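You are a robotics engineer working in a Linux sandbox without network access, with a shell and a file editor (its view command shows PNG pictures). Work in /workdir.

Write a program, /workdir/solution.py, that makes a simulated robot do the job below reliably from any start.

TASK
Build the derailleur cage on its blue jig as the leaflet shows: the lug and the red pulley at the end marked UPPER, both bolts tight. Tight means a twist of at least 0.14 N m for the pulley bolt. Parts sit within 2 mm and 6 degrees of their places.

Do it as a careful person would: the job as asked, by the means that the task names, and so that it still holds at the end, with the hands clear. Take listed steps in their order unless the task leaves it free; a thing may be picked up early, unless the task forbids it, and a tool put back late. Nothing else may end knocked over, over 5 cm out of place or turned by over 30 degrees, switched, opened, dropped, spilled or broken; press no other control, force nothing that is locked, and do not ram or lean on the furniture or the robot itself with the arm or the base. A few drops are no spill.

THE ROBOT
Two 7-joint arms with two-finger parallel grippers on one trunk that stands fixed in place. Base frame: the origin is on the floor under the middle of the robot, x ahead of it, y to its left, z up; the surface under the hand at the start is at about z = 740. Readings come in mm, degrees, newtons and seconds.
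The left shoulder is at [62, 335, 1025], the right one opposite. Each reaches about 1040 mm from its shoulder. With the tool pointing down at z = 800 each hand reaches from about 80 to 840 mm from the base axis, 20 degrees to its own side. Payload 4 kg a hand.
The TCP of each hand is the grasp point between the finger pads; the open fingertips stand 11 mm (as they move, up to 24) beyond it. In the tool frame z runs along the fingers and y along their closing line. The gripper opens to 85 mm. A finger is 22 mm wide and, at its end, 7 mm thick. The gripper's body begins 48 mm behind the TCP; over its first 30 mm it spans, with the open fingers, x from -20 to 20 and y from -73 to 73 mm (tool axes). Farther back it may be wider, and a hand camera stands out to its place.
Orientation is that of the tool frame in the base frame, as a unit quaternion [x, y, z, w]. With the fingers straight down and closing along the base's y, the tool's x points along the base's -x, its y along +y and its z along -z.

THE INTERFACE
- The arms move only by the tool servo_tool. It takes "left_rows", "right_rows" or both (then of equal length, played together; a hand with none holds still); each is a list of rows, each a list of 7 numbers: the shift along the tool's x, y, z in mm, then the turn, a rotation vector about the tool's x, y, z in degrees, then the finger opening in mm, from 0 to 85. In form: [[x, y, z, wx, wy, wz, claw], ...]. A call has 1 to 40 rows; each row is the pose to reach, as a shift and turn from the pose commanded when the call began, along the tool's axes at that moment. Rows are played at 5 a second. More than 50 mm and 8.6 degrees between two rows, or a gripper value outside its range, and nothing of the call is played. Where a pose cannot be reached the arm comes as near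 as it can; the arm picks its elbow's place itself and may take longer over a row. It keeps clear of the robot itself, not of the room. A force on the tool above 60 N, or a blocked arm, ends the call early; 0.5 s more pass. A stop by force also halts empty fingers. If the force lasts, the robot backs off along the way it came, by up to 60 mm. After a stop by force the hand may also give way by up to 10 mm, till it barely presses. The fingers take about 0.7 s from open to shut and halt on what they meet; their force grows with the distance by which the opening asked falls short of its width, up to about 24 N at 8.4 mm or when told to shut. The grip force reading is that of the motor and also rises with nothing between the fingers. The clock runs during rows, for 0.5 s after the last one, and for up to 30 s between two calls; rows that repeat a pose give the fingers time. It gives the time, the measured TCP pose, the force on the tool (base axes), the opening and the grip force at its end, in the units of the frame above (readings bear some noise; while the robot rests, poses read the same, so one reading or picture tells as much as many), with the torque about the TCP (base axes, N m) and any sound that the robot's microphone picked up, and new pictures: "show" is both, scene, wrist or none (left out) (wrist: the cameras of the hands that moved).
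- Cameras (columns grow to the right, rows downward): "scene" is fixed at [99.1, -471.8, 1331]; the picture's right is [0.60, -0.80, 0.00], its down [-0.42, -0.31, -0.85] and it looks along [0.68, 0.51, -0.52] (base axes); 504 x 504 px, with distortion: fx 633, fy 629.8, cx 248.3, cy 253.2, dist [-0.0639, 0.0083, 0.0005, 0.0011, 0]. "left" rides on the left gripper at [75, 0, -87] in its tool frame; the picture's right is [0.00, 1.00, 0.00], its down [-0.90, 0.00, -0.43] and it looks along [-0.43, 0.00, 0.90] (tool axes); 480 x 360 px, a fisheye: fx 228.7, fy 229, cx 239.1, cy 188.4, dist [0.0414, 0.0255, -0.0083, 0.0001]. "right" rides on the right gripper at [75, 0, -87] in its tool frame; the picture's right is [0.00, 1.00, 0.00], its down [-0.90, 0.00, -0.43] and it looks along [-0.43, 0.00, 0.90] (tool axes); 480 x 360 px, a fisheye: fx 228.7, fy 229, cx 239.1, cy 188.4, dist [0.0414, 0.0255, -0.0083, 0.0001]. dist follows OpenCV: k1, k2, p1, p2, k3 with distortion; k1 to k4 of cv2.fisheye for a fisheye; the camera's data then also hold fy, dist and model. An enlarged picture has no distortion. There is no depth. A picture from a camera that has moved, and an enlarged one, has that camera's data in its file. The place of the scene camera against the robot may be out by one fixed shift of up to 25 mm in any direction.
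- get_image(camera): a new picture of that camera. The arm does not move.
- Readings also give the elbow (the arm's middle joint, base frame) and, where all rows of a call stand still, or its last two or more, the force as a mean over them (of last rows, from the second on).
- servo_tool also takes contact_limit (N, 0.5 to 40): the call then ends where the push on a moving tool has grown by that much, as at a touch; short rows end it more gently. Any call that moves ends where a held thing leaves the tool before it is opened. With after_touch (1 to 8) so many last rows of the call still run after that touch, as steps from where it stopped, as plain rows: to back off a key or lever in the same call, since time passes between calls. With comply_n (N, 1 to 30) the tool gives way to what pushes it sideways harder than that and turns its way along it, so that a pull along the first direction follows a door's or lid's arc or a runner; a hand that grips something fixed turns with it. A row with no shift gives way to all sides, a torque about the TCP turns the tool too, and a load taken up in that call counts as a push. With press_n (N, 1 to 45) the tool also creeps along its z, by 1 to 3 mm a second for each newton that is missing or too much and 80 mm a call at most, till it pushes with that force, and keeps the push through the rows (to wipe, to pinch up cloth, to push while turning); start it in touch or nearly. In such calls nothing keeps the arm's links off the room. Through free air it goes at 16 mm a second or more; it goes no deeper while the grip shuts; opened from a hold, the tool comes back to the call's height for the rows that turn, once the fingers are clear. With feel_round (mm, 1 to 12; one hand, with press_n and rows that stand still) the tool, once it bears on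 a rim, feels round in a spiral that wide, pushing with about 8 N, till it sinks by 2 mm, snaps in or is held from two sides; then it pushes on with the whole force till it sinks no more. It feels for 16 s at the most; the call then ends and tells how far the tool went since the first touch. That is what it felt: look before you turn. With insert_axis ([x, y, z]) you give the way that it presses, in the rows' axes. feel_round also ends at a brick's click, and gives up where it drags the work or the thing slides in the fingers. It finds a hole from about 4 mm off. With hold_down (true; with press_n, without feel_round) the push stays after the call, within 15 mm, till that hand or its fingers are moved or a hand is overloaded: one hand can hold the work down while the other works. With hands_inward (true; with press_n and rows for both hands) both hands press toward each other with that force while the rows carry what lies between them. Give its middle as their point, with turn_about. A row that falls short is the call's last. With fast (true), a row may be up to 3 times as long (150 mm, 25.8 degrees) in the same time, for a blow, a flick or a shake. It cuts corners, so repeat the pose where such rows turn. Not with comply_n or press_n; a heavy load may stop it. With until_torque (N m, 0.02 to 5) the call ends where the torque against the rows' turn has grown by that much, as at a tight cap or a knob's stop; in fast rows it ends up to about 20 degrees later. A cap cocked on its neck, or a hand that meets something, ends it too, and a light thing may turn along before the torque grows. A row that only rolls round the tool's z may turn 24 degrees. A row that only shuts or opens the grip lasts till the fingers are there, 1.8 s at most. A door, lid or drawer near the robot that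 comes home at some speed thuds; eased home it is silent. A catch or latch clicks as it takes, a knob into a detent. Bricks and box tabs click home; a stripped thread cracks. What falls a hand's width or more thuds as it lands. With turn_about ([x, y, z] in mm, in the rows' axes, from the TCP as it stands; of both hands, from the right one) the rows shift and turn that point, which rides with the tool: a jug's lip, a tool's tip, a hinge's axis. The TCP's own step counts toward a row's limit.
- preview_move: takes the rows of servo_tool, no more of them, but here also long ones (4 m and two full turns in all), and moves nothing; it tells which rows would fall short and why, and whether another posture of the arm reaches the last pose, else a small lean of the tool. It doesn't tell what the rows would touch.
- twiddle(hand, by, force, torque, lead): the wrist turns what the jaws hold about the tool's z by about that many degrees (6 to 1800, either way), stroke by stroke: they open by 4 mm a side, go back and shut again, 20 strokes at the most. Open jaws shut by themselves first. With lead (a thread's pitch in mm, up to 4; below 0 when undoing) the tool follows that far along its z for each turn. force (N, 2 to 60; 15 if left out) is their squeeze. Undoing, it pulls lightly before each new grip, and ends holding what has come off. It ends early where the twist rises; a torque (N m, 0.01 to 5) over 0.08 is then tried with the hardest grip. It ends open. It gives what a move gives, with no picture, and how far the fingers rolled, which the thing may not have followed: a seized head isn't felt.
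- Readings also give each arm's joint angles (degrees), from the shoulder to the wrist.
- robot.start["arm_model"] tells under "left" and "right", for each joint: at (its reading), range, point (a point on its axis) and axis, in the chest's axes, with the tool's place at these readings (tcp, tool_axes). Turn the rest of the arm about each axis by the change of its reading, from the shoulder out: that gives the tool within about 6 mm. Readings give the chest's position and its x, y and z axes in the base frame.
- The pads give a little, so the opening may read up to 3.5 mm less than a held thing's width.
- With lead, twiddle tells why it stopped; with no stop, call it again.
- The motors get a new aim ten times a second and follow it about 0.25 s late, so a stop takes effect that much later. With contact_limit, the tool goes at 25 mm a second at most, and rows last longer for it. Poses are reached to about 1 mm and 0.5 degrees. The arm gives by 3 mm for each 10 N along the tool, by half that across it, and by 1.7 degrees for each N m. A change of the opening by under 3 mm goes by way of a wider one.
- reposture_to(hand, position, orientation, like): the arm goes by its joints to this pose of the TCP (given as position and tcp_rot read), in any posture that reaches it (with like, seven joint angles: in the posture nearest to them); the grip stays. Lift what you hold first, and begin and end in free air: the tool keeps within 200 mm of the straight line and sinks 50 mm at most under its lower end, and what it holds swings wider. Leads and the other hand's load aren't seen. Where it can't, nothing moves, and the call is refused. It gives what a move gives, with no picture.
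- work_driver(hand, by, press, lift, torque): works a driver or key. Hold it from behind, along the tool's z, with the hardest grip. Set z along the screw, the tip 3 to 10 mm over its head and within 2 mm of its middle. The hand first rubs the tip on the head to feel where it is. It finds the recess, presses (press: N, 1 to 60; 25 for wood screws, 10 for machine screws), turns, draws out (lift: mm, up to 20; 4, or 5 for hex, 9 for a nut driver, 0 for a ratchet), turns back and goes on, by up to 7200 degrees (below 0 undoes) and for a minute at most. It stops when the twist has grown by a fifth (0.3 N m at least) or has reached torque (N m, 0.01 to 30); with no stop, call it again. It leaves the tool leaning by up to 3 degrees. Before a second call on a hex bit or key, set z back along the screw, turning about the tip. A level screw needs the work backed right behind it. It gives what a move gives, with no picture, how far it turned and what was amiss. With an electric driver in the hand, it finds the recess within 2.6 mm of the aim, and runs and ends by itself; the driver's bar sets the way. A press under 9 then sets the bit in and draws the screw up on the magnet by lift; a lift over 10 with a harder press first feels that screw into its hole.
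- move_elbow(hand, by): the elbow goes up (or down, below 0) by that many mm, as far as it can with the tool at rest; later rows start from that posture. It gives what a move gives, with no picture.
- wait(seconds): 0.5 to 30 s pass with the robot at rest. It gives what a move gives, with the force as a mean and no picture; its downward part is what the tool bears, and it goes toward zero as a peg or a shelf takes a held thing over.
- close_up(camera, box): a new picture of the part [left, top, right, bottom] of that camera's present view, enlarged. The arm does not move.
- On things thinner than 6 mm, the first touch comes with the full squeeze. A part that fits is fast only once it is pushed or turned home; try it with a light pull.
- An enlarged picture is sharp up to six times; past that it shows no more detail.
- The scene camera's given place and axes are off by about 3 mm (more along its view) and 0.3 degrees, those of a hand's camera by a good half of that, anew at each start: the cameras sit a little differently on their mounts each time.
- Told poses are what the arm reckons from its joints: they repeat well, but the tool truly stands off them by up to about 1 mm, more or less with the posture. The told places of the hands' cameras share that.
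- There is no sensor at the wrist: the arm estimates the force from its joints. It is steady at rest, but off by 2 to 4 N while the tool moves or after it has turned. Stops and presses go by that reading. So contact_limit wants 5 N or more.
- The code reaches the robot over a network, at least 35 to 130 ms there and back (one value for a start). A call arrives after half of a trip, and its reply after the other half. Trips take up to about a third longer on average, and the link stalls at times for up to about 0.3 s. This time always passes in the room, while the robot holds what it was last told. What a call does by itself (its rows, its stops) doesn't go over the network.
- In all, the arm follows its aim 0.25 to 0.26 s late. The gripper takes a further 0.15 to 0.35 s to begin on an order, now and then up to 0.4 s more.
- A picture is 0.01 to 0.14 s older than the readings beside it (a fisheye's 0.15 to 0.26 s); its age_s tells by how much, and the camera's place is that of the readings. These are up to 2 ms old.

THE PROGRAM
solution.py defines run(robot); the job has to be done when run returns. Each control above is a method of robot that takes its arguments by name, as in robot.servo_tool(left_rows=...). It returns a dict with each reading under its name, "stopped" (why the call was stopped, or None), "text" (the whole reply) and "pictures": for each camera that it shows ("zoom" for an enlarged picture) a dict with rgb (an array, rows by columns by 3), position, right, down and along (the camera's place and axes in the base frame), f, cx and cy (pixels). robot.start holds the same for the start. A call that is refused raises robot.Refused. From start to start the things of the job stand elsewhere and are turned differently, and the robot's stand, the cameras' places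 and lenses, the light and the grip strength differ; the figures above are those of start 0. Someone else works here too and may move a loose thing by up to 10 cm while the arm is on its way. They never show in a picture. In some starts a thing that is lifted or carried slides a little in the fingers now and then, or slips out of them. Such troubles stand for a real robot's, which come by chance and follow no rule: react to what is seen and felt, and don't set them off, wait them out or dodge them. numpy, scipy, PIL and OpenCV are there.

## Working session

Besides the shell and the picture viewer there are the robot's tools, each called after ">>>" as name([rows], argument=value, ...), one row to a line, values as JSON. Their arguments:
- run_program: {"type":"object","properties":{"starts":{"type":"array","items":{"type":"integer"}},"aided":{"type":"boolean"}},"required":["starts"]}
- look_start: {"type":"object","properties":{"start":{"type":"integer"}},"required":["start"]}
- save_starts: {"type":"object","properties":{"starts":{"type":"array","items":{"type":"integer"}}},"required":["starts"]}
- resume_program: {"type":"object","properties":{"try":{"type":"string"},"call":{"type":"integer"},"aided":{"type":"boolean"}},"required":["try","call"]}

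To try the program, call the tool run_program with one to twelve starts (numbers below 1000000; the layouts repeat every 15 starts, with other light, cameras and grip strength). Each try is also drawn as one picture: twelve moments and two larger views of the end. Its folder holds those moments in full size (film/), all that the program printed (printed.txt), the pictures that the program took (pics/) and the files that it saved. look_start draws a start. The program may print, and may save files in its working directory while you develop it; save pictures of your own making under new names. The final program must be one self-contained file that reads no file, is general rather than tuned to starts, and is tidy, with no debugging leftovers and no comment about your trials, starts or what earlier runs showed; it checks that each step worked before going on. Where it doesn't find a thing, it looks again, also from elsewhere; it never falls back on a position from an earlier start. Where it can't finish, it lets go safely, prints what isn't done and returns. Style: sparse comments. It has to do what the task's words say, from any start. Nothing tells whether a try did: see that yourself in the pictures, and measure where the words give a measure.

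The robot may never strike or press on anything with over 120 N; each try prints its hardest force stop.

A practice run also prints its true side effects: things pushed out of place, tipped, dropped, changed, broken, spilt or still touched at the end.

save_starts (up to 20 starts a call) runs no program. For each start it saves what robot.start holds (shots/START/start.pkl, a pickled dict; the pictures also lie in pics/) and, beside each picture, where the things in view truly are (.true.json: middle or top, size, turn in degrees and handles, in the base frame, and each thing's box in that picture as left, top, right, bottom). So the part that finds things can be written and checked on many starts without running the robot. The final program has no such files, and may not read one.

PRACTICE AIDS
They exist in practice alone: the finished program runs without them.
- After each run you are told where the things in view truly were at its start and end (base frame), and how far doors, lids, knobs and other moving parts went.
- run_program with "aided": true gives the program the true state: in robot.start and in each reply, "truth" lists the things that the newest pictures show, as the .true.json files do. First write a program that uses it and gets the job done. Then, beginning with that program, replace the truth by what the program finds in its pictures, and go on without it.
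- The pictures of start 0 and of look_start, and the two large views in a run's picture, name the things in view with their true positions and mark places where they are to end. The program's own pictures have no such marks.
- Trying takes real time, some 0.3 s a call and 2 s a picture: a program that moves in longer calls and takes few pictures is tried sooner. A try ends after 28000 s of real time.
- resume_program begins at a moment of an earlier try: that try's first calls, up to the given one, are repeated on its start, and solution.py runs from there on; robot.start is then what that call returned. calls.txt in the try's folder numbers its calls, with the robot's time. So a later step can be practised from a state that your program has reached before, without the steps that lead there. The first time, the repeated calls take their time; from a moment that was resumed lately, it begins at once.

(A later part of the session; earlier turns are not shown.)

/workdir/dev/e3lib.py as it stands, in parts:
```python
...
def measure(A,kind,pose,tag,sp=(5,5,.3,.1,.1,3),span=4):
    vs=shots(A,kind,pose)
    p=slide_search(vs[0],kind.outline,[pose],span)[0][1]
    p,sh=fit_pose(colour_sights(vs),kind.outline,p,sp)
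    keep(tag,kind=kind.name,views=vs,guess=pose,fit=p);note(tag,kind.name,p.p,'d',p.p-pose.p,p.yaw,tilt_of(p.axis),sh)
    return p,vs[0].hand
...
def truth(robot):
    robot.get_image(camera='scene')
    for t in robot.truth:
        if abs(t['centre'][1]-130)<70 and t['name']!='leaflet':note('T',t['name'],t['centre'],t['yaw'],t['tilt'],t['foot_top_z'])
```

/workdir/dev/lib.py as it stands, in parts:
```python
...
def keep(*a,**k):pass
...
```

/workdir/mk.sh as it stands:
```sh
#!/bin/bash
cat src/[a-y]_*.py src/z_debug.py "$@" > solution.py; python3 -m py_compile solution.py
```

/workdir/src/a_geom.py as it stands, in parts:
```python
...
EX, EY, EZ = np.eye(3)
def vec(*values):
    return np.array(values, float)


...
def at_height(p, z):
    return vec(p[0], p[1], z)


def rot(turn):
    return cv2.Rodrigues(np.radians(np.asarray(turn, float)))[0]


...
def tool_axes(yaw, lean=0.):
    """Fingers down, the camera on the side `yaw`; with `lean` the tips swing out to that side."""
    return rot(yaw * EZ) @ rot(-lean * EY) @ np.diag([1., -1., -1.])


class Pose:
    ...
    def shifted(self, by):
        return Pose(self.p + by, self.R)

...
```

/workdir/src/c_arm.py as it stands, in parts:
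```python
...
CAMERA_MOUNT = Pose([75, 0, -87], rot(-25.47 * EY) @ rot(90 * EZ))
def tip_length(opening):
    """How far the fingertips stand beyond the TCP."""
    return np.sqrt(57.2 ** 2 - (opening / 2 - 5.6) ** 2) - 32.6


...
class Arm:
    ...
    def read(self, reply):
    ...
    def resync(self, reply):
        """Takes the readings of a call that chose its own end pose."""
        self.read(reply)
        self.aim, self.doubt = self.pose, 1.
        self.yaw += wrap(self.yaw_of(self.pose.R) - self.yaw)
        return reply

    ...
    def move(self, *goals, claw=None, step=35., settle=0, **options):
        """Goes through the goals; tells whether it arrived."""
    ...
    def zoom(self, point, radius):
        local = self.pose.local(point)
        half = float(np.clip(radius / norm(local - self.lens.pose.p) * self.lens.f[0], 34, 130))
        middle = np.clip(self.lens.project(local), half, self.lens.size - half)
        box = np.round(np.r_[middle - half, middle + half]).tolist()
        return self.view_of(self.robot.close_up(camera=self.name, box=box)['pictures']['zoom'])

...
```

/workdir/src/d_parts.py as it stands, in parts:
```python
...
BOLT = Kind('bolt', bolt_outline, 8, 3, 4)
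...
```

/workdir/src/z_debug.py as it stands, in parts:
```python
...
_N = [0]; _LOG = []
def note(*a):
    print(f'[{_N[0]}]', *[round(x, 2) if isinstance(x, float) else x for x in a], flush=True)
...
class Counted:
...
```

```bash
cd /workdir && cat src/c_arm.py src/d_parts.py src/z_debug.py
```

```text
# ---------------------------------------------------------------- the hands

WIDE_OPEN = 85.
CAMERA_MOUNT = Pose([75, 0, -87], rot(-25.47 * EY) @ rot(90 * EZ))


def tip_length(opening):
    """How far the fingertips stand beyond the TCP."""
    return np.sqrt(57.2 ** 2 - (opening / 2 - 5.6) ** 2) - 32.6


def gripper_boxes(opening):
    half, tip = opening / 2, tip_length(opening)
    boxes = [((-30, -45, -110), (30, 45, -60)), ((-21, -25, -60), (21, 25, -47))]
    for side in (-1, 1):
        for width, inner, outer, back, front in ((11.2, half + .2, half + 7.5, tip - 38, tip + .2),
                                                 (8, half + 7, half + 15, tip - 38, tip - 6),
                                                 (16, half * .85, half + 24, tip - 55, tip - 38),
                                                 (20, half * .5, half + 30, -60, tip - 55)):
            low, high = sorted((side * inner, side * outer))
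            boxes.append(((-width, low, back), (width, high, front)))
    return [(vec(*low), vec(*high)) for low, high in boxes]


def finger_edges(side):
    """Dark-to-light edges of an open finger's pad, in the tool frame."""
    y, tip, heel, half, corner = 42.84, 11.1, -26.58, 10.92, 4.93
    flat, rim = half - corner, vec(np.cos(.6), 0, np.sin(.6)) * corner
    edges = np.vstack([
        line((-half, y, heel + 2), (-half, y, tip - corner), 24, -EY),
        arc((-flat, y, tip - corner), corner, 6, 0, 90, u=-EX, v=EZ),
        line((-flat, y, tip), (flat, y, tip), 12, EZ),
        line(rim + (flat, y + 1.5, tip - corner), rim + (flat, y + 6, tip - corner), 14, EX),
        line((half, y + 1.74, heel + 1), (half, y + 1.74, tip - corner), 20, EY),
        line((half, y + 6.81, heel + 1), (half, y + 6.81, tip - 14), 14, -EY),
        line((-half, y + .5, heel), (-half, y + 3.5, heel), 10, -EX)])
    return edges * np.tile([1, side, 1], 3)


class Arm:
    def __init__(self, robot, name):
        self.robot, self.name = robot, name
        self.side = 1 if name == 'left' else -1
        model = robot.start['arm_model'][name]
        self.shoulder = Pose(robot.start['chest position'], np.array(robot.start['chest axes']).T)(model['point'][1])
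        self.lens = View(robot.start['pictures'][name], CAMERA_MOUNT)
        self.read(robot.start)
        self.told_offset = self.pose.local(robot.start['pictures'][name]['position'])
        self.aim, self.doubt, self.claw = self.pose, .2, WIDE_OPEN
        wound = np.sign(model['axis'][6][2]) * model['at'][6]
        self.yaw = wound + wrap(self.yaw_of(self.pose.R) - wound)

    @staticmethod
    def yaw_of(R):
        return wrap(heading(R[:, 1]) + 90)

    def read(self, reply):
        def value(key):
            return reply[f'{self.name}_{key}']
        self.reply = reply
        self.pose = Pose(value('position'), Rotation.from_quat(value('tcp_rot')).as_matrix())
        self.force, self.torque = vec(*value('contact_force')), vec(*value('ft_torque'))
        self.opening, self.elbow = value('opening'), vec(*value('elbow'))
        return reply

    def resync(self, reply):
        """Takes the readings of a call that chose its own end pose."""
        self.read(reply)
        self.aim, self.doubt = self.pose, 1.
        self.yaw += wrap(self.yaw_of(self.pose.R) - self.yaw)
        return reply

    def play(self, poses, claws, pressing=False, **options):
        """Rows are relative to the commanded pose, so that is tracked through the scatter of the readings."""
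        start = self.aim
        rows = [[*map(float, start.local(pose.p)), *map(float, turn_of(start.R.T @ pose.R)), float(claw)]
                for pose, claw in zip(poses, claws)]
        reply = self.read(self.robot.servo_tool(**{f'{self.name}_rows': np.round(rows, 4).tolist()}, **options))
        self.aim, self.claw = poses[-1], claws[-1]
        self.doubt += (norm(self.aim.p - start.p) / 200) ** 2 + .01
        if reply['stopped'] and 'press_n' not in options:
            way = unit(self.aim.p - start.p)
            self.aim = self.aim.shifted(way * (way @ (self.pose.p - self.aim.p)))
        shift, turn = self.pose.p - self.aim.p, turn_of(self.pose.R @ self.aim.R.T)
        if 'press_n' in options or norm(turn) > 1.5 or norm(shift) > (8 if pressing else 2):
            self.aim, self.doubt = self.pose, 1.
        elif not pressing and not reply['stopped'] and norm(self.aim.p - start.p) > 1:
            gain = self.doubt = self.doubt / (1 + self.doubt)
            self.aim = self.aim.nudged(np.r_[gain * shift, .3 * turn * (norm(rows[-1][3:6]) > 1)])
        self.yaw += wrap(self.yaw_of(self.aim.R) - self.yaw)
        return reply

    def path(self, goals, step):
        poses, at, yaw = [], self.aim, self.yaw
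        for goal in goals:
            turn = self.yaw_of(goal.R) - yaw if norm(goal.R - at.R) > 1e-6 else 0.
            first = rot(-yaw * EZ) @ at.R
            swing = turn_of(rot(-(yaw + turn) * EZ) @ goal.R @ first.T)
            count = int(np.ceil(max(norm(goal.p - at.p) / step, np.hypot(turn, norm(swing)) / 7.8, 1e-3)))
            for t in np.arange(1, count + 1) / count:
                poses.append(Pose(at.p + t * (goal.p - at.p), rot((yaw + t * turn) * EZ) @ rot(t * swing) @ first))
            at, yaw = goal, yaw + turn
        return poses

    def move(self, *goals, claw=None, step=35., settle=0, **options):
        """Goes through the goals; tells whether it arrived."""
        poses = self.path(goals, step) + [goals[-1]] * settle
        while poses:
            count = 1
            while count < min(40, len(poses)) and norm(turn_of(self.aim.R.T @ poses[count].R)) < 165:
                count += 1
            if self.play(poses[:count], [self.claw if claw is None else claw] * count, **options)['stopped']:
                return False
            poses = poses[count:]
        return norm(self.pose.p - goals[-1].p) < 2.5

    def shift(self, by, **options):
        return self.move(self.aim.shifted(by), **options)

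    def grip(self, *claws):
        self.play([self.aim] * len(claws), claws)

    def rest(self, seconds=.5):
        self.read(self.robot.wait(seconds=seconds))

    def view_of(self, picture):
        told = told_pose(picture)
        R = told.R @ CAMERA_MOUNT.R.T
        self.told_offset += .15 * ((told.p - self.pose.p) @ R - self.told_offset)
        hand = Pose(told.p - R @ self.told_offset, R)
        return View(picture, hand @ self.lens.pose, hand, self.opening)

    def look(self):
        return self.view_of(self.robot.get_image(camera=self.name)['pictures'][self.name])

    def zoom(self, point, radius):
        local = self.pose.local(point)
        half = float(np.clip(radius / norm(local - self.lens.pose.p) * self.lens.f[0], 34, 130))
        middle = np.clip(self.lens.project(local), half, self.lens.size - half)
        box = np.round(np.r_[middle - half, middle + half]).tolist()
        return self.view_of(self.robot.close_up(camera=self.name, box=box)['pictures']['zoom'])

    def calibrate(self):
        """Finds how the camera sits on its mount from the outline of the open fingers."""
        grid = np.stack(np.meshgrid(*[np.arange(-6, 6.1, .5)] * 3), -1).reshape(-1, 3)
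        sights, score = [], 0
        for side in (-1, 1):
            view = self.zoom(self.pose([0, 47 * side, -9]), 24)
            view.pose, view.hand = CAMERA_MOUNT, None
            grey = view.rgb.mean(2)
            edges = finger_edges(side)[::2]
            across = 3 * edge_pixels(view, edges)[1]
            pixels, soft = view.project(edges[:, :3] + grid[:, None]), smooth(np.log(grey + 10), 2.5)
            score = score + np.clip(sample(soft, pixels + across) - sample(soft, pixels - across), -.1, .5).mean(1)
            sights.append((view, -smooth(grey, .8)))
        edges = np.vstack([finger_edges(-1), finger_edges(1)])
        fingers, share = fit_pose(sights, lambda eye: edges, Pose(grid[score.argmax()]),
                                  (3, 3, 3, .2, .2, .2), (.7, .4, .25, .25), 2.5)
        if share > .6:
            self.lens.pose = fingers.inverse() @ CAMERA_MOUNT
        note('calibration', self.name, share, self.lens.pose.p - CAMERA_MOUNT.p, turn_of(fingers.R))  #D
        return share > .6


# ---------------------------------------------------------------- shapes of the parts

POST_X, POST_TOP, POST_BORE = 46., 12.5, 2.21
PIN_X, PIN_TOP, JIG_SEAT, JIG_BASE = 11., 41.5, 34., 6.
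BOLT_TIP = -12.


def silhouette(contour, eye, low, high, chamfer):
    """The edges at which a chamfered slab with this contour ends, seen from the eye."""
    outward = contour[:, 6:]
    above = eye[2] - (low + high) / 2 + 1e-6
    slope = -((eye - contour[:, :3]) * outward).sum(1) / above
    steep = abs(slope) < 1
    edges = contour.copy()
    edges[:, 2] = np.where(slope > 0, high - chamfer * steep, low + chamfer * steep)
    edges[:, :3] -= outward * chamfer * ~steep[:, None]
    edges[:, 6:] = unit(outward + slope[:, None] * EZ)
    return edges


def cylinder(eye, radius, low, high, chamfer, count=40, centre=(0, 0, 0)):
    edges = [silhouette(arc(centre, radius, count), eye, low, high, chamfer)]
    toward = unit(eye - centre)
    flank = int(norm(toward[:2]) * (high - low - 2 * chamfer) * count / (7 * radius))
    for side in (-1, 1) if flank > 1 else ():
        out = side * unit(np.cross(EZ, toward))
        foot = centre + radius * out
        edges.append(line(foot + (low + chamfer) * EZ, foot + (high - chamfer) * EZ, flank, out))
    return np.vstack(edges)


def bore(eye, centre, radius, half, chamfer, count):
    edges = silhouette(arc(centre, radius, count, hole=True), eye, -half, half, chamfer)
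    way = eye - edges[:, :3]
    mouth = edges[:, :2] + way[:, :2] * (np.sign(eye[2]) * half - edges[:, 2:3]) / (way[:, 2:] + 1e-6)
    return edges[np.linalg.norm(mouth - vec(*centre)[:2], axis=1) < radius + chamfer + .01]


def both_sides(x0, x1, y, count, hole=False):
    return np.vstack([line((x0, side * y, 0), (x1, side * y, 0), count, (-side if hole else side) * EY)
                      for side in (-1, 1)])


def shield_outline(eye):
    return np.vstack([cylinder(eye, 10, -.8, .8, .4, 60),
                      arc((0, 0, .8 * np.sign(eye[2])), 3.9, 16, hole=True)])


def bush_outline(eye):
    return np.vstack([cylinder(eye, 6, -2.5, 2.5, .45, 48), bore(eye, (0, 0, 0), 3.5, 2.5, .45, 20)])


def bolt_outline(eye):
    shank = cylinder(eye, 2, BOLT_TIP, -3, .4, 16)
    way = eye - shank[:, :3]
    under_head = shank[:, :2] + way[:, :2] * (-3 - shank[:, 2:3]) / (way[:, 2:] + 1e-6)
    seen = (shank[:, 2] < -4) & ((np.linalg.norm(under_head, axis=1) > 4.3) | (eye[2] < 0))
    edges = [cylinder(eye, 4, -3, 3, .45, 40), shank[seen]]
    if unit(eye)[2] > .4:
        edges.append(arc((0, 0, 3), 2.7, 20, hole=True))
    return np.vstack(edges)


def pulley_outline(teeth, radius, window_ring, window):
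    tooth = [line((radius, -.7, 0), (radius, .7, 0), 2, EX)]
    for side in (-1, 1):
        tooth.append(line((radius - .8, 1.68 * side, 0), (radius - 3.2, 2.2 * side, 0), 2, unit((.22, side, 0))))
    root = level(180 / teeth)
    tooth.append(arc((radius - 2.2) * root, 4, 3, 150 + 180 / teeth, 210 + 180 / teeth, hole=True))
    contour = np.vstack([placed(np.vstack(tooth), Pose(R=rot(360 * k / teeth * EZ))) for k in range(teeth)])

    def outline(eye):
        return silhouette(contour, eye, -1.1, 1.1, .3)
    return outline


def post_mouths(eye=None):
    return np.vstack([arc((side * POST_X, 0, POST_TOP), POST_BORE, 30, hole=True) for side in (-1, 1)])


OUTER_CONTOUR = np.vstack([both_sides(-28, 28, 10, 14), arc((-POST_X, 0, 0), 16, 30, 65, 295),
                           arc((POST_X, 0, 0), 16, 12, 10, 115), arc((62.8, -14.1, 0), 8, 12, -110, 30),
                           both_sides(21, 29, 2.6, 3, True), both_sides(-29, -21, 2.6, 3, True)])
INNER_CONTOUR = np.vstack([both_sides(-32, 32, 10, 14), arc((-POST_X, 0, 0), 13, 24, 70, 290),
                           arc((POST_X, 0, 0), 13, 24, -110, 110),
                           both_sides(8, 23, 2.6, 5, True), both_sides(-23, -8, 2.6, 5, True)])


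def outer_outline(eye):
    edges = silhouette(OUTER_CONTOUR, eye, -1.5, 1.5, .35)
    return np.vstack([edges, post_mouths()]) if unit(eye)[2] > .3 else edges


def inner_outline(eye):
    return np.vstack([silhouette(INNER_CONTOUR, eye, -1.5, 1.5, .35),
                      *(bore(eye, (side * POST_X, 0, 0), 3.6, 1.5, .35, 12) for side in (-1, 1))])


def slab_contour(x, y, count):
    ends = placed(both_sides(8 - y, y - 8, x, count), Pose(R=rot(90 * EZ)))
    return np.vstack([both_sides(8 - x, x - 8, y, count), ends])


def jig_outline(eye):
    edges = [silhouette(slab_contour(75, 35, 10), eye, 0, JIG_BASE, .5)]
    for side in (-1, 1):
        edges += [arc((side * POST_X, 0, JIG_SEAT), 11, 30), arc((side * PIN_X, 0, PIN_TOP), 1.65, 16),
                  cylinder(eye, 3, JIG_SEAT, PIN_TOP - 3, 0, 20, vec(side * PIN_X, 0, 0))]
    return np.vstack(edges)


class Kind:
    """A sort of part: its outline, the width gripped, half its height there, and half its length."""

    def __init__(self, name, outline, width, half, reach, teeth=0):
        self.name, self.outline, self.teeth = name, outline, teeth
        self.width, self.half, self.reach = width, half, reach
        self.is_plate = reach > 50


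SHIELD = Kind('dust shield', shield_outline, 20, .8, 10)
BUSH = Kind('bush', bush_outline, 12, 2.5, 6)
BOLT = Kind('bolt', bolt_outline, 8, 3, 4)
RED = Kind('red pulley', pulley_outline(11, 24.5, 14, 3), 49, 2.5, 24.5, 11)
PURPLE = Kind('purple pulley', pulley_outline(13, 28.5, 16, 4.8), 57, 2.5, 28.5, 13)
OUTER = Kind('outer plate', outer_outline, 20, 1.5, 68)
INNER = Kind('inner plate', inner_outline, 20, 1.5, 59)


import pickle as _pk, time as _time
np.set_printoptions(precision=2, suppress=True, linewidth=200)
_N = [0]; _LOG = []
def note(*a):
    print(f'[{_N[0]}]', *[round(x, 2) if isinstance(x, float) else x for x in a], flush=True)
def keep(tag, **data):
    with open('keep.pkl', 'ab') as f: _pk.dump((_N[0], tag, _plain(data)), f)
def _plain(x):
    if isinstance(x, Pose): return ('Pose', x.p, x.R)
    if isinstance(x, View): return ('View', {k: _plain(v) for k, v in x.__dict__.items() if not k.startswith('_')})
    if isinstance(x, dict): return {k: _plain(v) for k, v in x.items()}
    if isinstance(x, list): return [_plain(v) for v in x]
    return x
class Counted:
    def __init__(s, r):
        s._r = r; s.start = r.start; s.Refused = r.Refused; s.truth = r.start.get('truth')
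    def __getattr__(s, n):
        f = getattr(s._r, n)
        def call(**k):
            _N[0] += 1
            r = f(**k)
            if r.get('truth'): s.truth = r['truth']
            extra = [l for l in r['text'].split('\n') if not l.startswith(('time_s', 'left_', 'right_', 'chest', 'left joints', 'right joints')) and 'of its own' not in l and l.strip()]
            if extra and n not in ('preview_move', 'get_image'): note('  ' + n, ' | '.join(extra).replace('the force on the tool changed by as much as was asked; the commanded pose now lies on the row\'s line, as far along as the tool got', 'touch'))
            return r
        return call
```

```bash
cd /workdir && cat dev/e3lib.py dev/e3.py dev/lib.py; cat runs/008_start10/printed.txt
```

```text
def grasp_pose(kind, c, yaw, lean, under):
    s,co=np.sin(np.radians(abs(lean))),np.cos(np.radians(lean))
    d=min(11,max(3.5,(under+.5)/max(s,1e-3)))
    local=vec((d-11)*np.sign(lean),0,tip_length(kind.width-1)-(kind.half+under-d*s)/co)
    R=tool_axes(yaw,lean)
    return Pose(c-R@local,R)
def shots(A,kind,pose):
    if kind.is_plate: return [A.zoom(pose([s*38,0,3]),30) for s in (-1,1)]
    return [A.zoom(pose.p,kind.reach+6)]
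def measure(A,kind,pose,tag,sp=(5,5,.3,.1,.1,3),span=4):
    vs=shots(A,kind,pose)
    p=slide_search(vs[0],kind.outline,[pose],span)[0][1]
    p,sh=fit_pose(colour_sights(vs),kind.outline,p,sp)
    keep(tag,kind=kind.name,views=vs,guess=pose,fit=p);note(tag,kind.name,p.p,'d',p.p-pose.p,p.yaw,tilt_of(p.axis),sh)
    return p,vs[0].hand
def pick(A,kind,guess,yaw,lean,under):
    g=grasp_pose(kind,guess.p,yaw,lean,under)
    A.move(Pose(at_height(A.aim.p,max(A.aim.p[2],850)),A.aim.R),Pose(at_height(g.p,850),g.R),g.shifted(25*EZ),claw=kind.width+10,settle=1)
    p,_=measure(A,kind,guess,'pre')
    g=grasp_pose(kind,p.p,yaw+(wrap(p.yaw-guess.yaw) if kind.is_plate else 0),lean,under)
    A.move(g.shifted(12*EZ),g,step=5,contact_limit=8)
    A.grip(0,0);note('gripped',A.opening,A.force,A.pose.p-g.p)
    held=A.pose.inverse()@p;held.p[1]=0
    A.shift(25*EZ,step=8,settle=1)
    q,h=measure(A,kind,A.pose@held,'lifted',(5,5,.3,.5,.5,3))
    note('held',held.p,(h.inverse()@q).p,A.opening)
    return h.inverse()@q
def posts(A,base):
    vs=[A.zoom(base([s*POST_X,0,POST_TOP]),12) for s in (-1,1)]
    p=slide_search(vs[0],post_mouths,[base],2.5)[0][1]
    p,sh=fit_pose([(v,smooth(v.rgb.mean(2),.8)) for v in vs],post_mouths,p,(3,3,3,.01,.01,2))
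    keep('posts',views=vs,fit=p);note('posts',p.p,p.yaw,sh)
    return p
def lower(A,kind,held,seat,R,entry,clear):
    def at(h):return Pose(seat.p+h*EZ-R@held.p,R)
    A.move(at(entry+20),at(entry+3),settle=1,step=20)
    q,h=measure(A,kind,A.pose@held,'hover',(5,5,.3,.5,.5,3));held=h.inverse()@q
    if kind.is_plate:R=seat.R@held.R.T
    A.move(at(entry+1.5),at(clear),step=1.5,contact_limit=8,pressing=True)
    note('lowered',A.pose(held.p)-seat.p,A.force,A.opening)
    measure(A,kind,A.pose@held,'down',(5,5,.3,.5,.5,3))
    A.grip(kind.width+6,kind.width+6)
    A.shift(30*EZ,step=10,settle=1)
    return measure(A,kind,Pose(seat.p,(A.pose@held).R),'after',(3,3,3,.5,.5,3))[0]
def place(A,kind,held,base,side,z,entry,clear,yaw=0,lean=0):
    R=tool_axes(yaw,lean);seat=base([side*POST_X,0,z])
    look=Pose(base([side*POST_X,0,POST_TOP])-R@vec(40,0,60),R)
    A.move(Pose(at_height(A.aim.p,look.p[2]),A.aim.R),look,settle=2,step=25)
    base=posts(A,base)
    lower(A,kind,held,Pose(base([side*POST_X,0,z]),base.R),R,entry,clear)
    return base
def truth(robot):
    robot.get_image(camera='scene')
    for t in robot.truth:
        if abs(t['centre'][1]-130)<70 and t['name']!='leaflet':note('T',t['name'],t['centre'],t['yaw'],t['tilt'],t['foot_top_z'])
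def run(robot):
    robot=Counted(robot)
    L=Arm(robot,'left');R=Arm(robot,'right')
    L.calibrate();R.calibrate()
    R.move(Pose([480,-380,1000],tool_axes(0)))
    L.move(Pose([560,280,950],tool_axes(-90)))
    Z=lambda p,y=0:Pose(p,rot(y*EZ))
    held=pick(L,OUTER,Z([598,310,761.5],90),-90,0,6)
    jig=Z([638,130,740],90)
    L.move(Pose(at_height(L.aim.p,840),L.aim.R),Pose([590,170,840],tool_axes(-90)),settle=2)
    vs=[L.zoom(jig([x,0,34]),22) for x in (0,-46,46)]
    jig,sh=fit_pose(colour_sights(vs),jig_outline,slide_search(vs[0],jig_outline,[jig],3)[0][1],(3,3,1,.01,.01,1));note('jig',jig.p,jig.yaw,sh);keep('jig',views=vs,fit=jig)
    seat=jig.shifted((JIG_SEAT+1.5)*EZ)
    base=lower(L,OUTER,held,seat,seat.R@held.R.T,7.5,0)
    base=Z(base.p,base.yaw)
    for side,y in ((1,2),(-1,-36)):
        base=place(L,SHIELD,pick(L,SHIELD,Z([576,y,760.8]),0 if y>0 else -60,0,3),base,side,2.3,11,3.6)
    for side,y in ((1,-15),(-1,-95)):
        base=place(L,BUSH,pick(L,BUSH,Z([610,y,762.5]),0,0,1.5),base,side,5.6,9.4,2)
    base=place(L,RED,pick(L,RED,Z([658,-15,762.5],180),8.2,0,5),base,1,5.6,9.4,.5,8.2)
    base=place(L,PURPLE,pick(L,PURPLE,Z([658,-93,762.5],180),-62.3,15,7),base,-1,5.6,9.4,.5,-30,15)
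    for side,y in ((1,-74),(-1,-112)):
        base=place(L,SHIELD,pick(L,SHIELD,Z([576,y,760.8]),-60,0,1.5),base,side,8.9,4.4,.8)
    truth(robot)
    held=pick(L,INNER,Z([698,314,761.5],93),-87,0,3.5)
    L.move(Pose(at_height(L.aim.p,850),L.aim.R),Pose([580,170,850],tool_axes(-90)),settle=2)
    base=posts(L,base);seat=base.shifted(11.2*EZ)
    lower(L,INNER,held,seat,seat.R@held.R.T,2.8,-.3)
    truth(robot)
    held=pick(L,BOLT,Z([740,66,752]),-40,15,1)
    place(L,BOLT,held,base,1,POST_TOP+12-5,5,0,-20,15)
    truth(robot)
import glob,pickle,sys,os
for f in sorted(glob.glob('/workdir/src/[a-z]_*.py')): exec(compile(open(f).read(),f,'exec'))
def keep(*a,**k):pass
def _un(x):
    if isinstance(x,tuple) and x and isinstance(x[0],str) and x[0]=='Pose': return Pose(x[1],x[2])
    if isinstance(x,tuple) and x and isinstance(x[0],str) and x[0]=='View':
        v=View.__new__(View);v.__dict__.update(_un(x[1]));return v
    if isinstance(x,dict): return {k:_un(v) for k,v in x.items()}
    if isinstance(x,list): return [_un(v) for v in x]
    return x
def load(pat):
    out=[]
    for fn in sorted(glob.glob(f'/workdir/runs/{pat}/keep.pkl')):
        with open(fn,'rb') as f:
            while True:
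                try:n,t,d=pickle.load(f)
                except (EOFError,pickle.UnpicklingError):break
                d=_un(d);d['n']=n;d['tag']=t;d['run']=fn.split('/')[-2];out.append(d)
    return out
def ortho(v,c,hx,hy,res,z=None,grid=None,gain=1):
    X,Y=np.meshgrid(c[0]+hx-np.arange(0,2*hx,res),c[1]+hy-np.arange(0,2*hy,res),indexing='ij')
    u=v.project(np.stack([X,Y,X*0+(c[2] if z is None else z)],-1));im=np.clip(sample(v.rgb,u)*v.inside(u)[...,None].astype(float)*gain,0,255).astype(np.uint8)
    im=np.ascontiguousarray(im)
    if grid:
        for x in np.arange(-(hx//grid)*grid,hx,grid):
            for y in np.arange(-(hy//grid)*grid,hy,grid): cv2.circle(im,(int(round((hy-y)/res)),int(round((hx-x)/res))),1+(x==0 and y==0),(0,255,0),-1)
    return im
def tile(ims,cols,name='pics/a.png',scale=1):
    h=max(i.shape[0] for i in ims);w=max(i.shape[1] for i in ims)
    W=np.zeros((h*((len(ims)+cols-1)//cols),w*cols,3),np.uint8)
    for k,i in enumerate(ims):
        if i.ndim==2:i=np.repeat(np.clip(i,0,255)[...,None],3,2)
        W[h*(k//cols):h*(k//cols)+i.shape[0],w*(k%cols):w*(k%cols)+i.shape[1]]=i
    if scale!=1:W=cv2.resize(W,None,fx=scale,fy=scale,interpolation=cv2.INTER_AREA if scale<1 else cv2.INTER_CUBIC)
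    cv2.imwrite('/workdir/'+name,W[...,::-1])
def draw(v,pts,col=(0,255,0),im=None,text=None):
    im=v.rgb.copy() if im is None else im
    for u in v.project(np.asarray(pts)[:,:3]):
        if v.inside(u):cv2.circle(im,(int(round(u[0])),int(round(u[1]))),1,col,-1)
    if text:cv2.putText(im,text,(4,18),0,.6,(255,255,0),2)
    return im
[2] calibration left 0.99 [-1.17  1.01 -1.83] [ 0.03  0.07 -0.12]
[4] calibration right 0.95 [ 2.04 -0.86 -1.91] [-0.07 -0.02  0.06]
[10] pre outer plate [598.81 310.05 761.35] d [ 0.81  0.05 -0.15] 90.14 0.03 0.96
[12] gripped 19.9 [ 0.1 -1.2  0. ] [0.99 0.55 0.78]
[15] lifted outer plate [599.69 309.1  786.14] d [ 0.39 -0.25  0.09] 90.36 0.1 0.81
[15] held [ 0.49  0.   17.75] [ 1.46 -0.27 17.72] 19.9
[19] jig [638.71 129.99 741.26] 89.95 0.59
[22] hover outer plate [638.71 130.37 787.65] d [-0.18  0.06 -0.02] 90.27 0.37 0.86
[23] lowered [-0.13 -0.03 -0.77] [ 0.9 -0.4  2. ] 19.9
[25] down outer plate [638.88 130.34 776.23] d [0.3  0.37 0.25] 90.17 0.44 0.89
[29] after outer plate [638.54 130.11 775.55] d [-0.17  0.12 -1.2 ] 89.69 0.09 0.94
[31] pre dust shield [576.13   3.21 760.6 ] d [ 0.13  1.21 -0.2 ] 0.0 0.02 0.67
[33] gripped 19.9 [-0.2 -0.7 -0.4] [ 0.07 -0.61 -0.06]
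[35] lifted dust shield [576.77   4.14 785.77] d [0.24 0.64 0.17] 0.02 0.23 0.76
[35] held [-0.07  0.   20.6 ] [ 0.11  0.01 20.44] 19.9
[38] posts [639.16 130.71 775.5 ] 89.63 1.0
[40] hover dust shield [639.94 177.22 792.33] d [0.12 0.42 0.18] -0.0 0.51 0.75
[41] lowered [ 0.17 -0.1   3.7 ] [-0.5 -1.1  0.5] 19.9
[42] down dust shield [639.6  177.18 781.61] d [-0.03  0.57  0.11] -0.05 0.72 0.71
[45] after dust shield [639.43 176.3  777.15] d [-0.03 -0.4  -0.66] 0.0 0.23 0.84
[47] pre dust shield [575.85 -35.94 760.67] d [-0.15  0.06 -0.13] 0.0 0.02 0.74
[49] gripped 19.6 [ 0.9 -0.8  1.2] [-0.05 -0.06 -0.54]
[51] lifted dust shield [575.94 -35.96 786.49] d [-0.15 -0.29 -0.08] 0.01 0.38 0.68
[51] held [-0.11  0.   20.13] [ 0.46 -0.05 20.01] 19.6
[54] posts [639.04 130.8  775.4 ] 89.3 1.0
[56] hover dust shield [638.66  84.29 791.43] d [0.1  0.04 0.24] 60.15 0.5 0.7
[57]   servo_tool stopped in row 8 (left hand): touch
[57] lowered [ 0.68  0.33 11.16] [-0.4  0.3  0.5] 19.6
[58] down dust shield [639.39  85.55 788.95] d [0.23 0.42 0.09] 60.29 0.84 0.71
[61] after dust shield [635.91  88.68 780.65] d [-2.57  3.88  2.95] 60.18 0.53 0.26
[63] pre bush [610.73 -15.06 762.64] d [ 0.73 -0.06  0.14] 0.09 0.0 0.94
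[65] gripped 11.9 [ 0.4  0.3 -0.5] [-0.13  0.06 -0.34]
[67] lifted bush [610.82 -14.55 788.15] d [-0.4  -0.09  0.01] 0.07 0.19 0.73
[67] held [ 0.21  0.   20.25] [-0.2 -0.  20.3] 11.9
[70] posts [639.28 129.92 776.25] 89.31 0.85
[72] hover bush [640.25 176.25 794.2 ] d [ 0.17  0.05 -0.2 ] 0.14 0.34 0.71
[73] lowered [-0.17  0.28  1.48] [ 0.1 -0.3 -0.1] 11.9
[74] down bush [636.34 176.14 783.25] d [-3.32 -0.07 -0.08] 0.2 0.39 0.47
[77] after bush [640.37 175.96 782.69] d [0.54 0.04 0.84] 0.14 0.44 0.91
[79] pre bush [610.56 -95.13 762.67] d [ 0.56 -0.13  0.17] 0.13 0.0 0.96
[81] gripped 11.9 [1.9 0.7 1.6] [ 0.04  0.23 -0.47]
[83] lifted bush [610.93 -94.82 788.26] d [-0.33  0.08 -0.02] 0.13 0.07 0.76
[83] held [-0.12  0.   20.13] [-0.34  0.01 20.05] 11.9
[86] posts [638.89 129.75 776.  ] 88.83 0.77
[88] hover bush [637.77  84.07 794.28] d [ 0.12 -0.06 -0.16] 0.19 0.16 0.71
[89] lowered [ 0.15 -0.03  1.68] [-1.1 -0.8  2.1] 11.9
[90] down bush [634.32  83.93 783.28] d [-3.79  0.2  -0.01] 0.22 0.18 0.4
[93] after bush [638.53  83.78 781.74] d [0.58 0.03 0.13] 0.36 0.3 0.64
[95] pre red pulley [658.93 -14.92 762.93] d [0.93 0.08 0.43] -179.97 0.03 0.82
[97] gripped 48.6 [-1.4 -0.6  0.3] [ 0.27 -0.88 -0.09]
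[99] lifted red pulley [659.08 -15.76 788.8 ] d [ 0.23 -0.07  0.27] 179.86 0.42 0.81
[99] held [-0.12  0.   13.97] [-0.14  0.11 13.78] 48.6
[102] posts [639.05 129.9  775.7 ] 89.18 1.0
[104] hover red pulley [639.88 175.84 794.06] d [0.04 0.17 0.24] 179.99 0.58 0.9
[105] lowered [ 0.44 -0.01  2.92] [-1.9  1.   5.2] 48.6
[106] down red pulley [639.98 175.82 784.36] d [-0.17 -0.06  0.14] 179.99 0.93 0.89
[109] after red pulley [640.79 175.92 783.47] d [1.08 0.03 2.17] -179.41 0.48 0.98
[111] pre purple pulley [657.52 -92.95 762.55] d [-0.48  0.05  0.05] -179.89 0.0 0.74
[113] gripped 56.3 [1.1 0.8 0.8] [ 0.56  0.14 -0.15]
[115] lifted purple pulley [657.27 -93.58 787.74] d [-0.54 -0.19  0.09] -179.83 0.12 0.81
[115] held [ 0.01  0.   12.97] [ 0.44 -0.02 13.1 ] 56.3
[118] posts [638.57 129.78 775.99] 89.06 1.0
[120] hover purple pulley [637.49  83.56 794.12] d [-0.24  0.01  0.05] -147.68 0.47 0.71
[121]   servo_tool stopped in row 9 (left hand): touch
[121] lowered [-0.11 -0.22  4.76] [-1.5  0.4  0.8] 56.3
[122] down purple pulley [637.58  83.44 786.48] d [-0.13 -0.13  0.14] -147.54 0.15 0.74
[125] after purple pulley [638.2   83.71 783.26] d [ 0.38 -0.07  1.67] -146.66 0.2 0.57
[127] pre dust shield [575.72 -74.   760.73] d [-0.28  0.   -0.07] 0.0 0.02 0.83
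[129] gripped 19.6 [ 0.5 -0.2 -1.2] [-0.22  0.1  -0.1 ]
[131] lifted dust shield [575.48 -74.38 786.18] d [-0.32 -0.11 -0.16] 0.02 0.45 0.71
[131] held [ 0.2   0.   22.07] [ 0.42 -0.06 22.13] 19.6
[134] posts [639.13 130.63 775.87] 89.16 1.0
[136] hover dust shield [640.22 176.51 792.12] d [ 0.15 -0.01 -0.15] 60.1 0.76 0.68
[137] lowered [-0.75 -0.39  0.48] [ 0.3 -1.   1.4] 19.6
[138] down dust shield [639.11 176.61 785.07] d [ 0.06  0.38 -0.18] 59.95 1.31 0.77
[141] after dust shield [639.44 176.42 785.1 ] d [-0.37 -0.2   0.33] 60.12 1.06 0.88
[143] pre dust shield [ 575.14 -112.21  760.71] d [-0.86 -0.21 -0.09] 0.0 0.01 0.75
[145] gripped 19.6 [0.4 0.5 0.9] [ 0.66  0.51 -0.38]
[147] lifted dust shield [ 575.37 -112.19  786.17] d [-0.15 -0.38 -0.14] 0.0 0.37 0.64
[147] held [ 0.08  0.   21.79] [ 0.5   0.06 21.77] 19.6
[150] posts [638.99 130.05 776.13] 88.8 1.0
[152] hover dust shield [637.83  84.51 792.73] d [-0.45  0.21 -0.2 ] 59.87 1.02 0.69
[153] lowered [-0.46  0.22  1.21] [0.4 1.5 1.3] 19.6
[154] down dust shield [638.31  84.2  786.36] d [ 0.74 -0.08  0.12] 59.86 0.59 0.58
[157] after dust shield [638.51  84.29 784.24] d [ 0.49  0.23 -0.79] 59.8 0.95 0.5
[158] T outer cage plate [641.0, 135.0, 781.0] -91.0 0 [774.0, 788.0]
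[158] T upper pulley [639.0, 176.0, 781.0] -89.0 0 [779.0, 784.0]
[158] T dust shield [639.0, 176.0, 778.0] -91.0 0 [777.0, 779.0]
[158] T dust shield [639.0, 177.0, 785.0] -30.0 0 [784.0, 786.0]
[158] T lower pulley [638.0, 85.0, 780.0] -57.0 7 [774.0, 787.0]
[158] T dust shield [635.0, 100.0, 778.0] -38.0 0 [777.0, 779.0]
[158] T dust shield [638.0, 84.0, 784.0] -31.0 8 [781.0, 787.0]
[161] pre inner plate [697.45 313.73 761.38] d [-0.55 -0.27 -0.12] 92.84 0.02 0.86
[163] gripped 19.9 [2.1 0.7 1.4] [-0.35 -0.13  0.15]
[166] lifted inner plate [696.93 313.72 786.81] d [-0.57  0.    0.13] 92.49 0.06 0.82
[166] held [-0.12  0.   19.62] [ 0.05 -0.07 19.45] 19.9
[169] posts [638.46 130.3  775.54] 89.53 1.0
[172] hover inner plate [638.05 130.42 793.04] d [-0.3  -0.36  0.1 ] 89.56 0.12 0.9
[173] lowered [-0.22 -0.24  0.58] [0.  0.8 2.9] 19.9
[175] down inner plate [638.08 130.37 787.37] d [-0.17  0.31  0.05] 89.48 0.16 0.85
[179] after inner plate [638.1  130.63 786.96] d [-0.37  0.33  0.22] 89.5 0.19 0.9
[180] T outer cage plate [641.0, 135.0, 781.0] -91.0 0 [774.0, 788.0]
[180] T inner cage plate [638.0, 131.0, 787.0] -91.0 0 [786.0, 789.0]
[180] T upper pulley [639.0, 176.0, 781.0] -90.0 0 [779.0, 784.0]
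[180] T dust shield [639.0, 176.0, 778.0] -91.0 0 [777.0, 779.0]
[180] T dust shield [638.0, 177.0, 785.0] -30.0 0 [784.0, 786.0]
[180] T lower pulley [638.0, 84.0, 780.0] -57.0 7 [774.0, 787.0]
[180] T dust shield [635.0, 100.0, 778.0] -38.0 0 [777.0, 779.0]
[180] T dust shield [638.0, 84.0, 785.0] -32.0 1 [783.0, 786.0]
[182] pre bolt [740.18  66.5  752.05] d [0.18 0.5  0.05] -0.11 0.0 0.84
[184] gripped 8.0 [-2.3  0.6 -0.8] [ 0.13 -0.02  0.28]
[186] lifted bolt [740.53  67.04 777.07] d [0.21 0.1  0.11] -0.05 0.09 0.58
[186] held [-5.4   0.   22.21] [-4.91  0.06 22.39] 8.0
[189] posts [639.17 130.67 776.36] 89.52 1.0
[191] hover bolt [640.66 176.2  803.6 ] d [ 0.73 -0.36 -0.01] 19.71 0.29 0.48
[192] lowered [ 0.77 -0.1   3.34] [-0.5 -1.   4.2] 8.0
[193] down bolt [640.22 176.66 799.23] d [-0.11  0.09  0.03] 19.67 0.54 0.5
[196] after bolt [640.93 175.83 798.69] d [ 1.37 -0.83  2.83] 19.74 0.2 0.67
[197] T outer cage plate [641.0, 135.0, 781.0] -91.0 0 [774.0, 788.0]
[197] T inner cage plate [638.0, 131.0, 787.0] -91.0 0 [786.0, 789.0]
[197] T upper pulley [639.0, 176.0, 781.0] -90.0 0 [779.0, 784.0]
[197] T pulley bush [639.0, 176.0, 781.0] -91.0 0 [779.0, 784.0]
[197] T dust shield [639.0, 176.0, 778.0] -91.0 0 [777.0, 779.0]
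[197] T dust shield [639.0, 177.0, 785.0] -31.0 0 [784.0, 786.0]
[197] T lower pulley [637.0, 84.0, 780.0] -58.0 7 [774.0, 787.0]
[197] T dust shield [634.0, 100.0, 778.0] -39.0 0 [777.0, 779.0]
[197] T dust shield [637.0, 84.0, 785.0] -32.0 1 [783.0, 786.0]
[197] T pulley bolt [639.0, 176.0, 792.0] -60.0 0 [784.0, 799.0]
```

```bash
cd /workdir && tail -5 runs/008_start10/calls.txt; cat > dev/e4.py <<'EOF'
def run(robot):
    robot=Counted(robot)
    L=Arm(robot,'left');L.claw=16
    L.lens.pose=Pose(CAMERA_MOUNT.p+[-1.17,1.01,-1.83],rot([-.03,-.07,.12])@CAMERA_MOUNT.R)
    note('yaw',L.yaw,L.pose.p)
    R=tool_axes(0)
    c=vec(639.6,176.4,796)
    g=Pose(at_height(c,794.5+tip_length(8)),R)
    L.move(g.shifted(25*EZ),settle=1,claw=16)
    p,_=measure(L,BOLT,Pose(c),'pre')
    g=Pose(at_height(p.p,g.p[2]),R)
    L.move(g,step=5,contact_limit=8,settle=1)
    note(L.pose.p,g.p)
    for k in range(3):
        r=L.resync(robot.twiddle(hand='left',by=1800,force=20,torque=.2,lead=.8))
        print(r['text']);print([k for k in r])
        note(L.pose.p,L.yaw,L.opening)
        keep('tw',views=[L.zoom(c,16)])
        truth(robot)
EOF
./mk.sh dev/e3lib.py dev/e4.py
```

```text
193 204.0 s close_up
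194 206.5 s servo_tool
195 207.8 s servo_tool
196 207.9 s close_up
197 208.0 s get_image
```

>>> resume_program(try="008_start10", call=197, aided=true)

```text
start 10: the program crashed; ended at 208 s after 0 calls; force stops 0; side effects: none; picture: runs/009_start10/film.png
truly, at the start (base frame, mm): outer cage plate middle [601.0, 314.0, 767.0], turned -90.0 degrees; inner cage plate middle [698.0, 314.0, 761.0], turned -87.0 degrees; upper pulley middle [658.0, -15.0, 762.0], turned -90.0 degrees; pulley bush middle [610.0, -15.0, 762.0], turned -90.0 degrees; dust shield middle [576.0, 2.0, 761.0], turned -90.0 degrees; dust shield middle [576.0, -74.0, 761.0], turned -90.0 degrees; lower pulley middle [658.0, -93.0, 762.0], turned -90.0 degrees; pulley bush middle [610.0, -95.0, 762.0], turned -90.0 degrees; dust shield middle [576.0, -36.0, 761.0], turned -90.0 degrees; dust shield middle [576.0, -112.0, 761.0], turned -89.0 degrees; pulley bolt middle [740.0, 66.0, 747.0], turned -81.0 degrees; pulley bolt middle [759.0, -34.0, 747.0], turned -26.0 degrees; nineteen tooth sprocket middle [578.0, -256.0, 788.0], turned 90.0 degrees; hex driver middle [718.0, -103.0, 815.0], turned -90.0 degrees; seventeen tooth sprocket middle [633.0, -256.0, 784.0], turned 90.0 degrees; twenty-five tooth sprocket middle [687.0, -257.0, 801.0], turned 90.0 degrees
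truly, at the end (base frame, mm): outer cage plate middle [641.0, 135.0, 781.0], turned -91.0 degrees; inner cage plate middle [638.0, 131.0, 787.0], turned -91.0 degrees; upper pulley middle [639.0, 176.0, 781.0], turned -90.0 degrees; dust shield middle [639.0, 176.0, 778.0], turned -91.0 degrees; dust shield middle [639.0, 177.0, 785.0], turned -31.0 degrees; lower pulley middle [637.0, 84.0, 780.0], turned -58.0 degrees; dust shield middle [634.0, 100.0, 778.0], turned -39.0 degrees; dust shield middle [637.0, 84.0, 785.0], turned -32.0 degrees; pulley bolt middle [759.0, -34.0, 747.0], turned -26.0 degrees; fifteen tooth sprocket middle [578.0, -372.0, 780.0], turned 90.0 degrees; leaflet middle [886.0, 219.0, 873.0], turned -96.0 degrees; twenty-one tooth sprocket middle [633.0, -372.0, 793.0], turned 90.0 degrees; nineteen tooth sprocket middle [578.0, -256.0, 788.0], turned 90.0 degrees; twenty-three tooth sprocket middle [688.0, -372.0, 797.0], turned 90.0 degrees; seventeen tooth sprocket middle [633.0, -256.0, 784.0], turned 90.0 degrees; hex driver middle [718.0, -103.0, 815.0], turned -90.0 degrees
Traceback (most recent call last):
  File "solution.py", line 652, in run
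    L=Arm(robot,'left');L.claw=16
  File "solution.py", line 321, in __init__
    self.lens = View(robot.start['pictures'][name], CAMERA_MOUNT)
                     ~~~~~~~~~~~~~~~~~~~~~~~^^^^^^
KeyError: 'left'
```

```bash
cd /workdir && python3 - <<'EOF'
import re
s=open('src/z_debug.py').read()
s=s.replace("s._r = r; s.start = r.start; s.Refused","s._r = r; s.start = _filled(r); s.Refused")
s=s.replace("class Counted:","""def _filled(r):
    st = dict(r.start); st['pictures'] = dict(st.get('pictures') or {})
    for c in ('left', 'right', 'scene'):
        if c not in st['pictures']: st['pictures'][c] = r.get_image(camera=c)['pictures'][c]; _N[0] += 1
    return st
class Counted:""")
open('src/z_debug.py','w').write(s)
EOF
./mk.sh dev/e3lib.py dev/e4.py
```

```text
(no output)
```

>>> resume_program(try="008_start10", call=197, aided=true)

```text
start 10: the program ran to its end; ended at 388 s after 14 calls; force stops 0; side effects: none; picture: runs/010_start10/film.png
truly, at the start (base frame, mm): outer cage plate middle [601.0, 314.0, 767.0], turned -90.0 degrees; inner cage plate middle [698.0, 314.0, 761.0], turned -87.0 degrees; upper pulley middle [658.0, -15.0, 762.0], turned -90.0 degrees; pulley bush middle [610.0, -15.0, 762.0], turned -90.0 degrees; dust shield middle [576.0, 2.0, 761.0], turned -90.0 degrees; dust shield middle [576.0, -74.0, 761.0], turned -90.0 degrees; lower pulley middle [658.0, -93.0, 762.0], turned -90.0 degrees; pulley bush middle [610.0, -95.0, 762.0], turned -90.0 degrees; dust shield middle [576.0, -36.0, 761.0], turned -90.0 degrees; dust shield middle [576.0, -112.0, 761.0], turned -89.0 degrees; pulley bolt middle [740.0, 66.0, 747.0], turned -81.0 degrees; pulley bolt middle [759.0, -34.0, 747.0], turned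 -26.0 degrees; nineteen tooth sprocket middle [578.0, -256.0, 788.0], turned 90.0 degrees; hex driver middle [718.0, -103.0, 815.0], turned -90.0 degrees; seventeen tooth sprocket middle [633.0, -256.0, 784.0], turned 90.0 degrees; twenty-five tooth sprocket middle [687.0, -257.0, 801.0], turned 90.0 degrees
truly, at the end (base frame, mm): outer cage plate middle [641.0, 135.0, 781.0], turned -91.0 degrees; inner cage plate middle [638.0, 130.0, 787.0], turned -91.0 degrees; upper pulley middle [639.0, 176.0, 781.0], turned -91.0 degrees; dust shield middle [639.0, 176.0, 778.0], turned -91.0 degrees; lower pulley middle [637.0, 84.0, 780.0], turned -58.0 degrees; pulley bolt middle [639.0, 176.0, 787.0], turned -49.0 degrees; pulley bolt middle [759.0, -34.0, 747.0], turned -26.0 degrees; fifteen tooth sprocket middle [578.0, -372.0, 780.0], turned 90.0 degrees; leaflet middle [886.0, 219.0, 873.0], turned -96.0 degrees; twenty-one tooth sprocket middle [633.0, -372.0, 793.0], turned 90.0 degrees; nineteen tooth sprocket middle [578.0, -256.0, 788.0], turned 90.0 degrees; twenty-three tooth sprocket middle [688.0, -372.0, 797.0], turned 90.0 degrees; hex driver middle [718.0, -103.0, 815.0], turned -90.0 degrees; seventeen tooth sprocket middle [633.0, -256.0, 784.0], turned 90.0 degrees; twenty-five tooth sprocket middle [687.0, -257.0, 801.0], turned 90.0 degrees; thirteen tooth sprocket middle [556.0, -640.0, 765.0], turned -99.0 degrees
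orce', 'right_joint angles', 'right_elbow', 'chest position', 'chest axes', 'fingers rolled', 'strokes', 'truth', 'pictures']
[9] [637.8 175.8 813.1] 159.02 14.0
[11] T outer cage plate [641.0, 135.0, 781.0] -89.0 0 [774.0, 788.0]
[11] T inner cage plate [638.0, 130.0, 787.0] -89.0 0 [786.0, 789.0]
[11] T upper pulley [637.0, 176.0, 781.0] -89.0 0 [779.0, 784.0]
[11] T pulley bush [637.0, 176.0, 781.0] -89.0 0 [779.0, 784.0]
[11] T dust shield [637.0, 176.0, 785.0] -29.0 0 [784.0, 786.0]
[11] T lower pulley [639.0, 84.0, 780.0] -55.0 7 [774.0, 787.0]
[11] T pulley bolt [637.0, 176.0, 787.0] -81.0 0 [780.0, 795.0]
[12]   twiddle fingers rolled: 264.0 | strokes: 4 | stopped: it turns too hard, or the strokes slip, at about 0.18 N m
time_s: 387.5
left_position: [639.5, 175.5, 813.0]
left_tcp_rot: [-0.302, 0.953, 0.001, -0.001]
left_contact_force: [1.9, -3.0, -1.1]
left_mean force: [1.61, -2.91, -1.25]
left_ft_torque: [0.72, 0.48, 0.08]
left_opening: 14.3
left_grasp_force: 0.0
left_joint angles: [0.5, 56.1, -31.0, 68.2, 28.7, 63.3, 111.9]
left_elbow: [406.9, 332.9, 1262.0]
right_position: [480.3, -380.1, 1000.3]
right_tcp_rot: [1.0, 0.002, 0.0, 0.002]
right_contact_force: [-0.8, 0.2, -2.6]
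right_mean force: [-0.93, 0.47, -3.06]
right_ft_torque: [0.31, -0.92, -0.3]
right_opening: 85.0
right_grasp_force: 0.1
right_joint angles: [-6.6, 18.0, 0.4, 93.4, 0.0, 68.5, 7.2]
right_elbow: [189.0, -349.9, 1425.0]
chest position: [0.2, -0.2, 1024.8]
chest axes: [[1.0, 0.0, 0.0], [0.0, 1.0, 0.0], [0.0, 0.0, 1.0]]
fingers rolled: 264.0
strokes: 4
stopped: it turns too hard, or the strokes slip, at about 0.18 N m
['stopped', 'text', 'time_s', 'left_position', 'left_tcp_rot', 'left_contact_force', 'left_mean force', 'left_ft_torque', 'left_opening', 'left_grasp_force', 'left_joint angles', 'left_elbow', 'right_position', 'right_tcp_rot', 'right_contact_force', 'right_mean force', 'right_ft_torque', 'right_opening', 'right_grasp_force', 'right_joint angles', 'right_elbow', 'chest position', 'chest axes', 'fingers rolled', 'strokes', 'truth', 'pictures']
[12] [639.5 175.5 813. ] 215.17 14.3
[14] T outer cage plate [641.0, 135.0, 781.0] -91.0 0 [774.0, 788.0]
[14] T inner cage plate [638.0, 130.0, 787.0] -91.0 0 [786.0, 789.0]
[14] T upper pulley [639.0, 176.0, 781.0] -91.0 0 [779.0, 784.0]
[14] T dust shield [639.0, 176.0, 778.0] -91.0 0 [777.0, 779.0]
[14] T lower pulley [637.0, 84.0, 780.0] -58.0 7 [774.0, 787.0]
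[14] T pulley bolt [639.0, 176.0, 787.0] -49.0 0 [779.0, 794.0]
```

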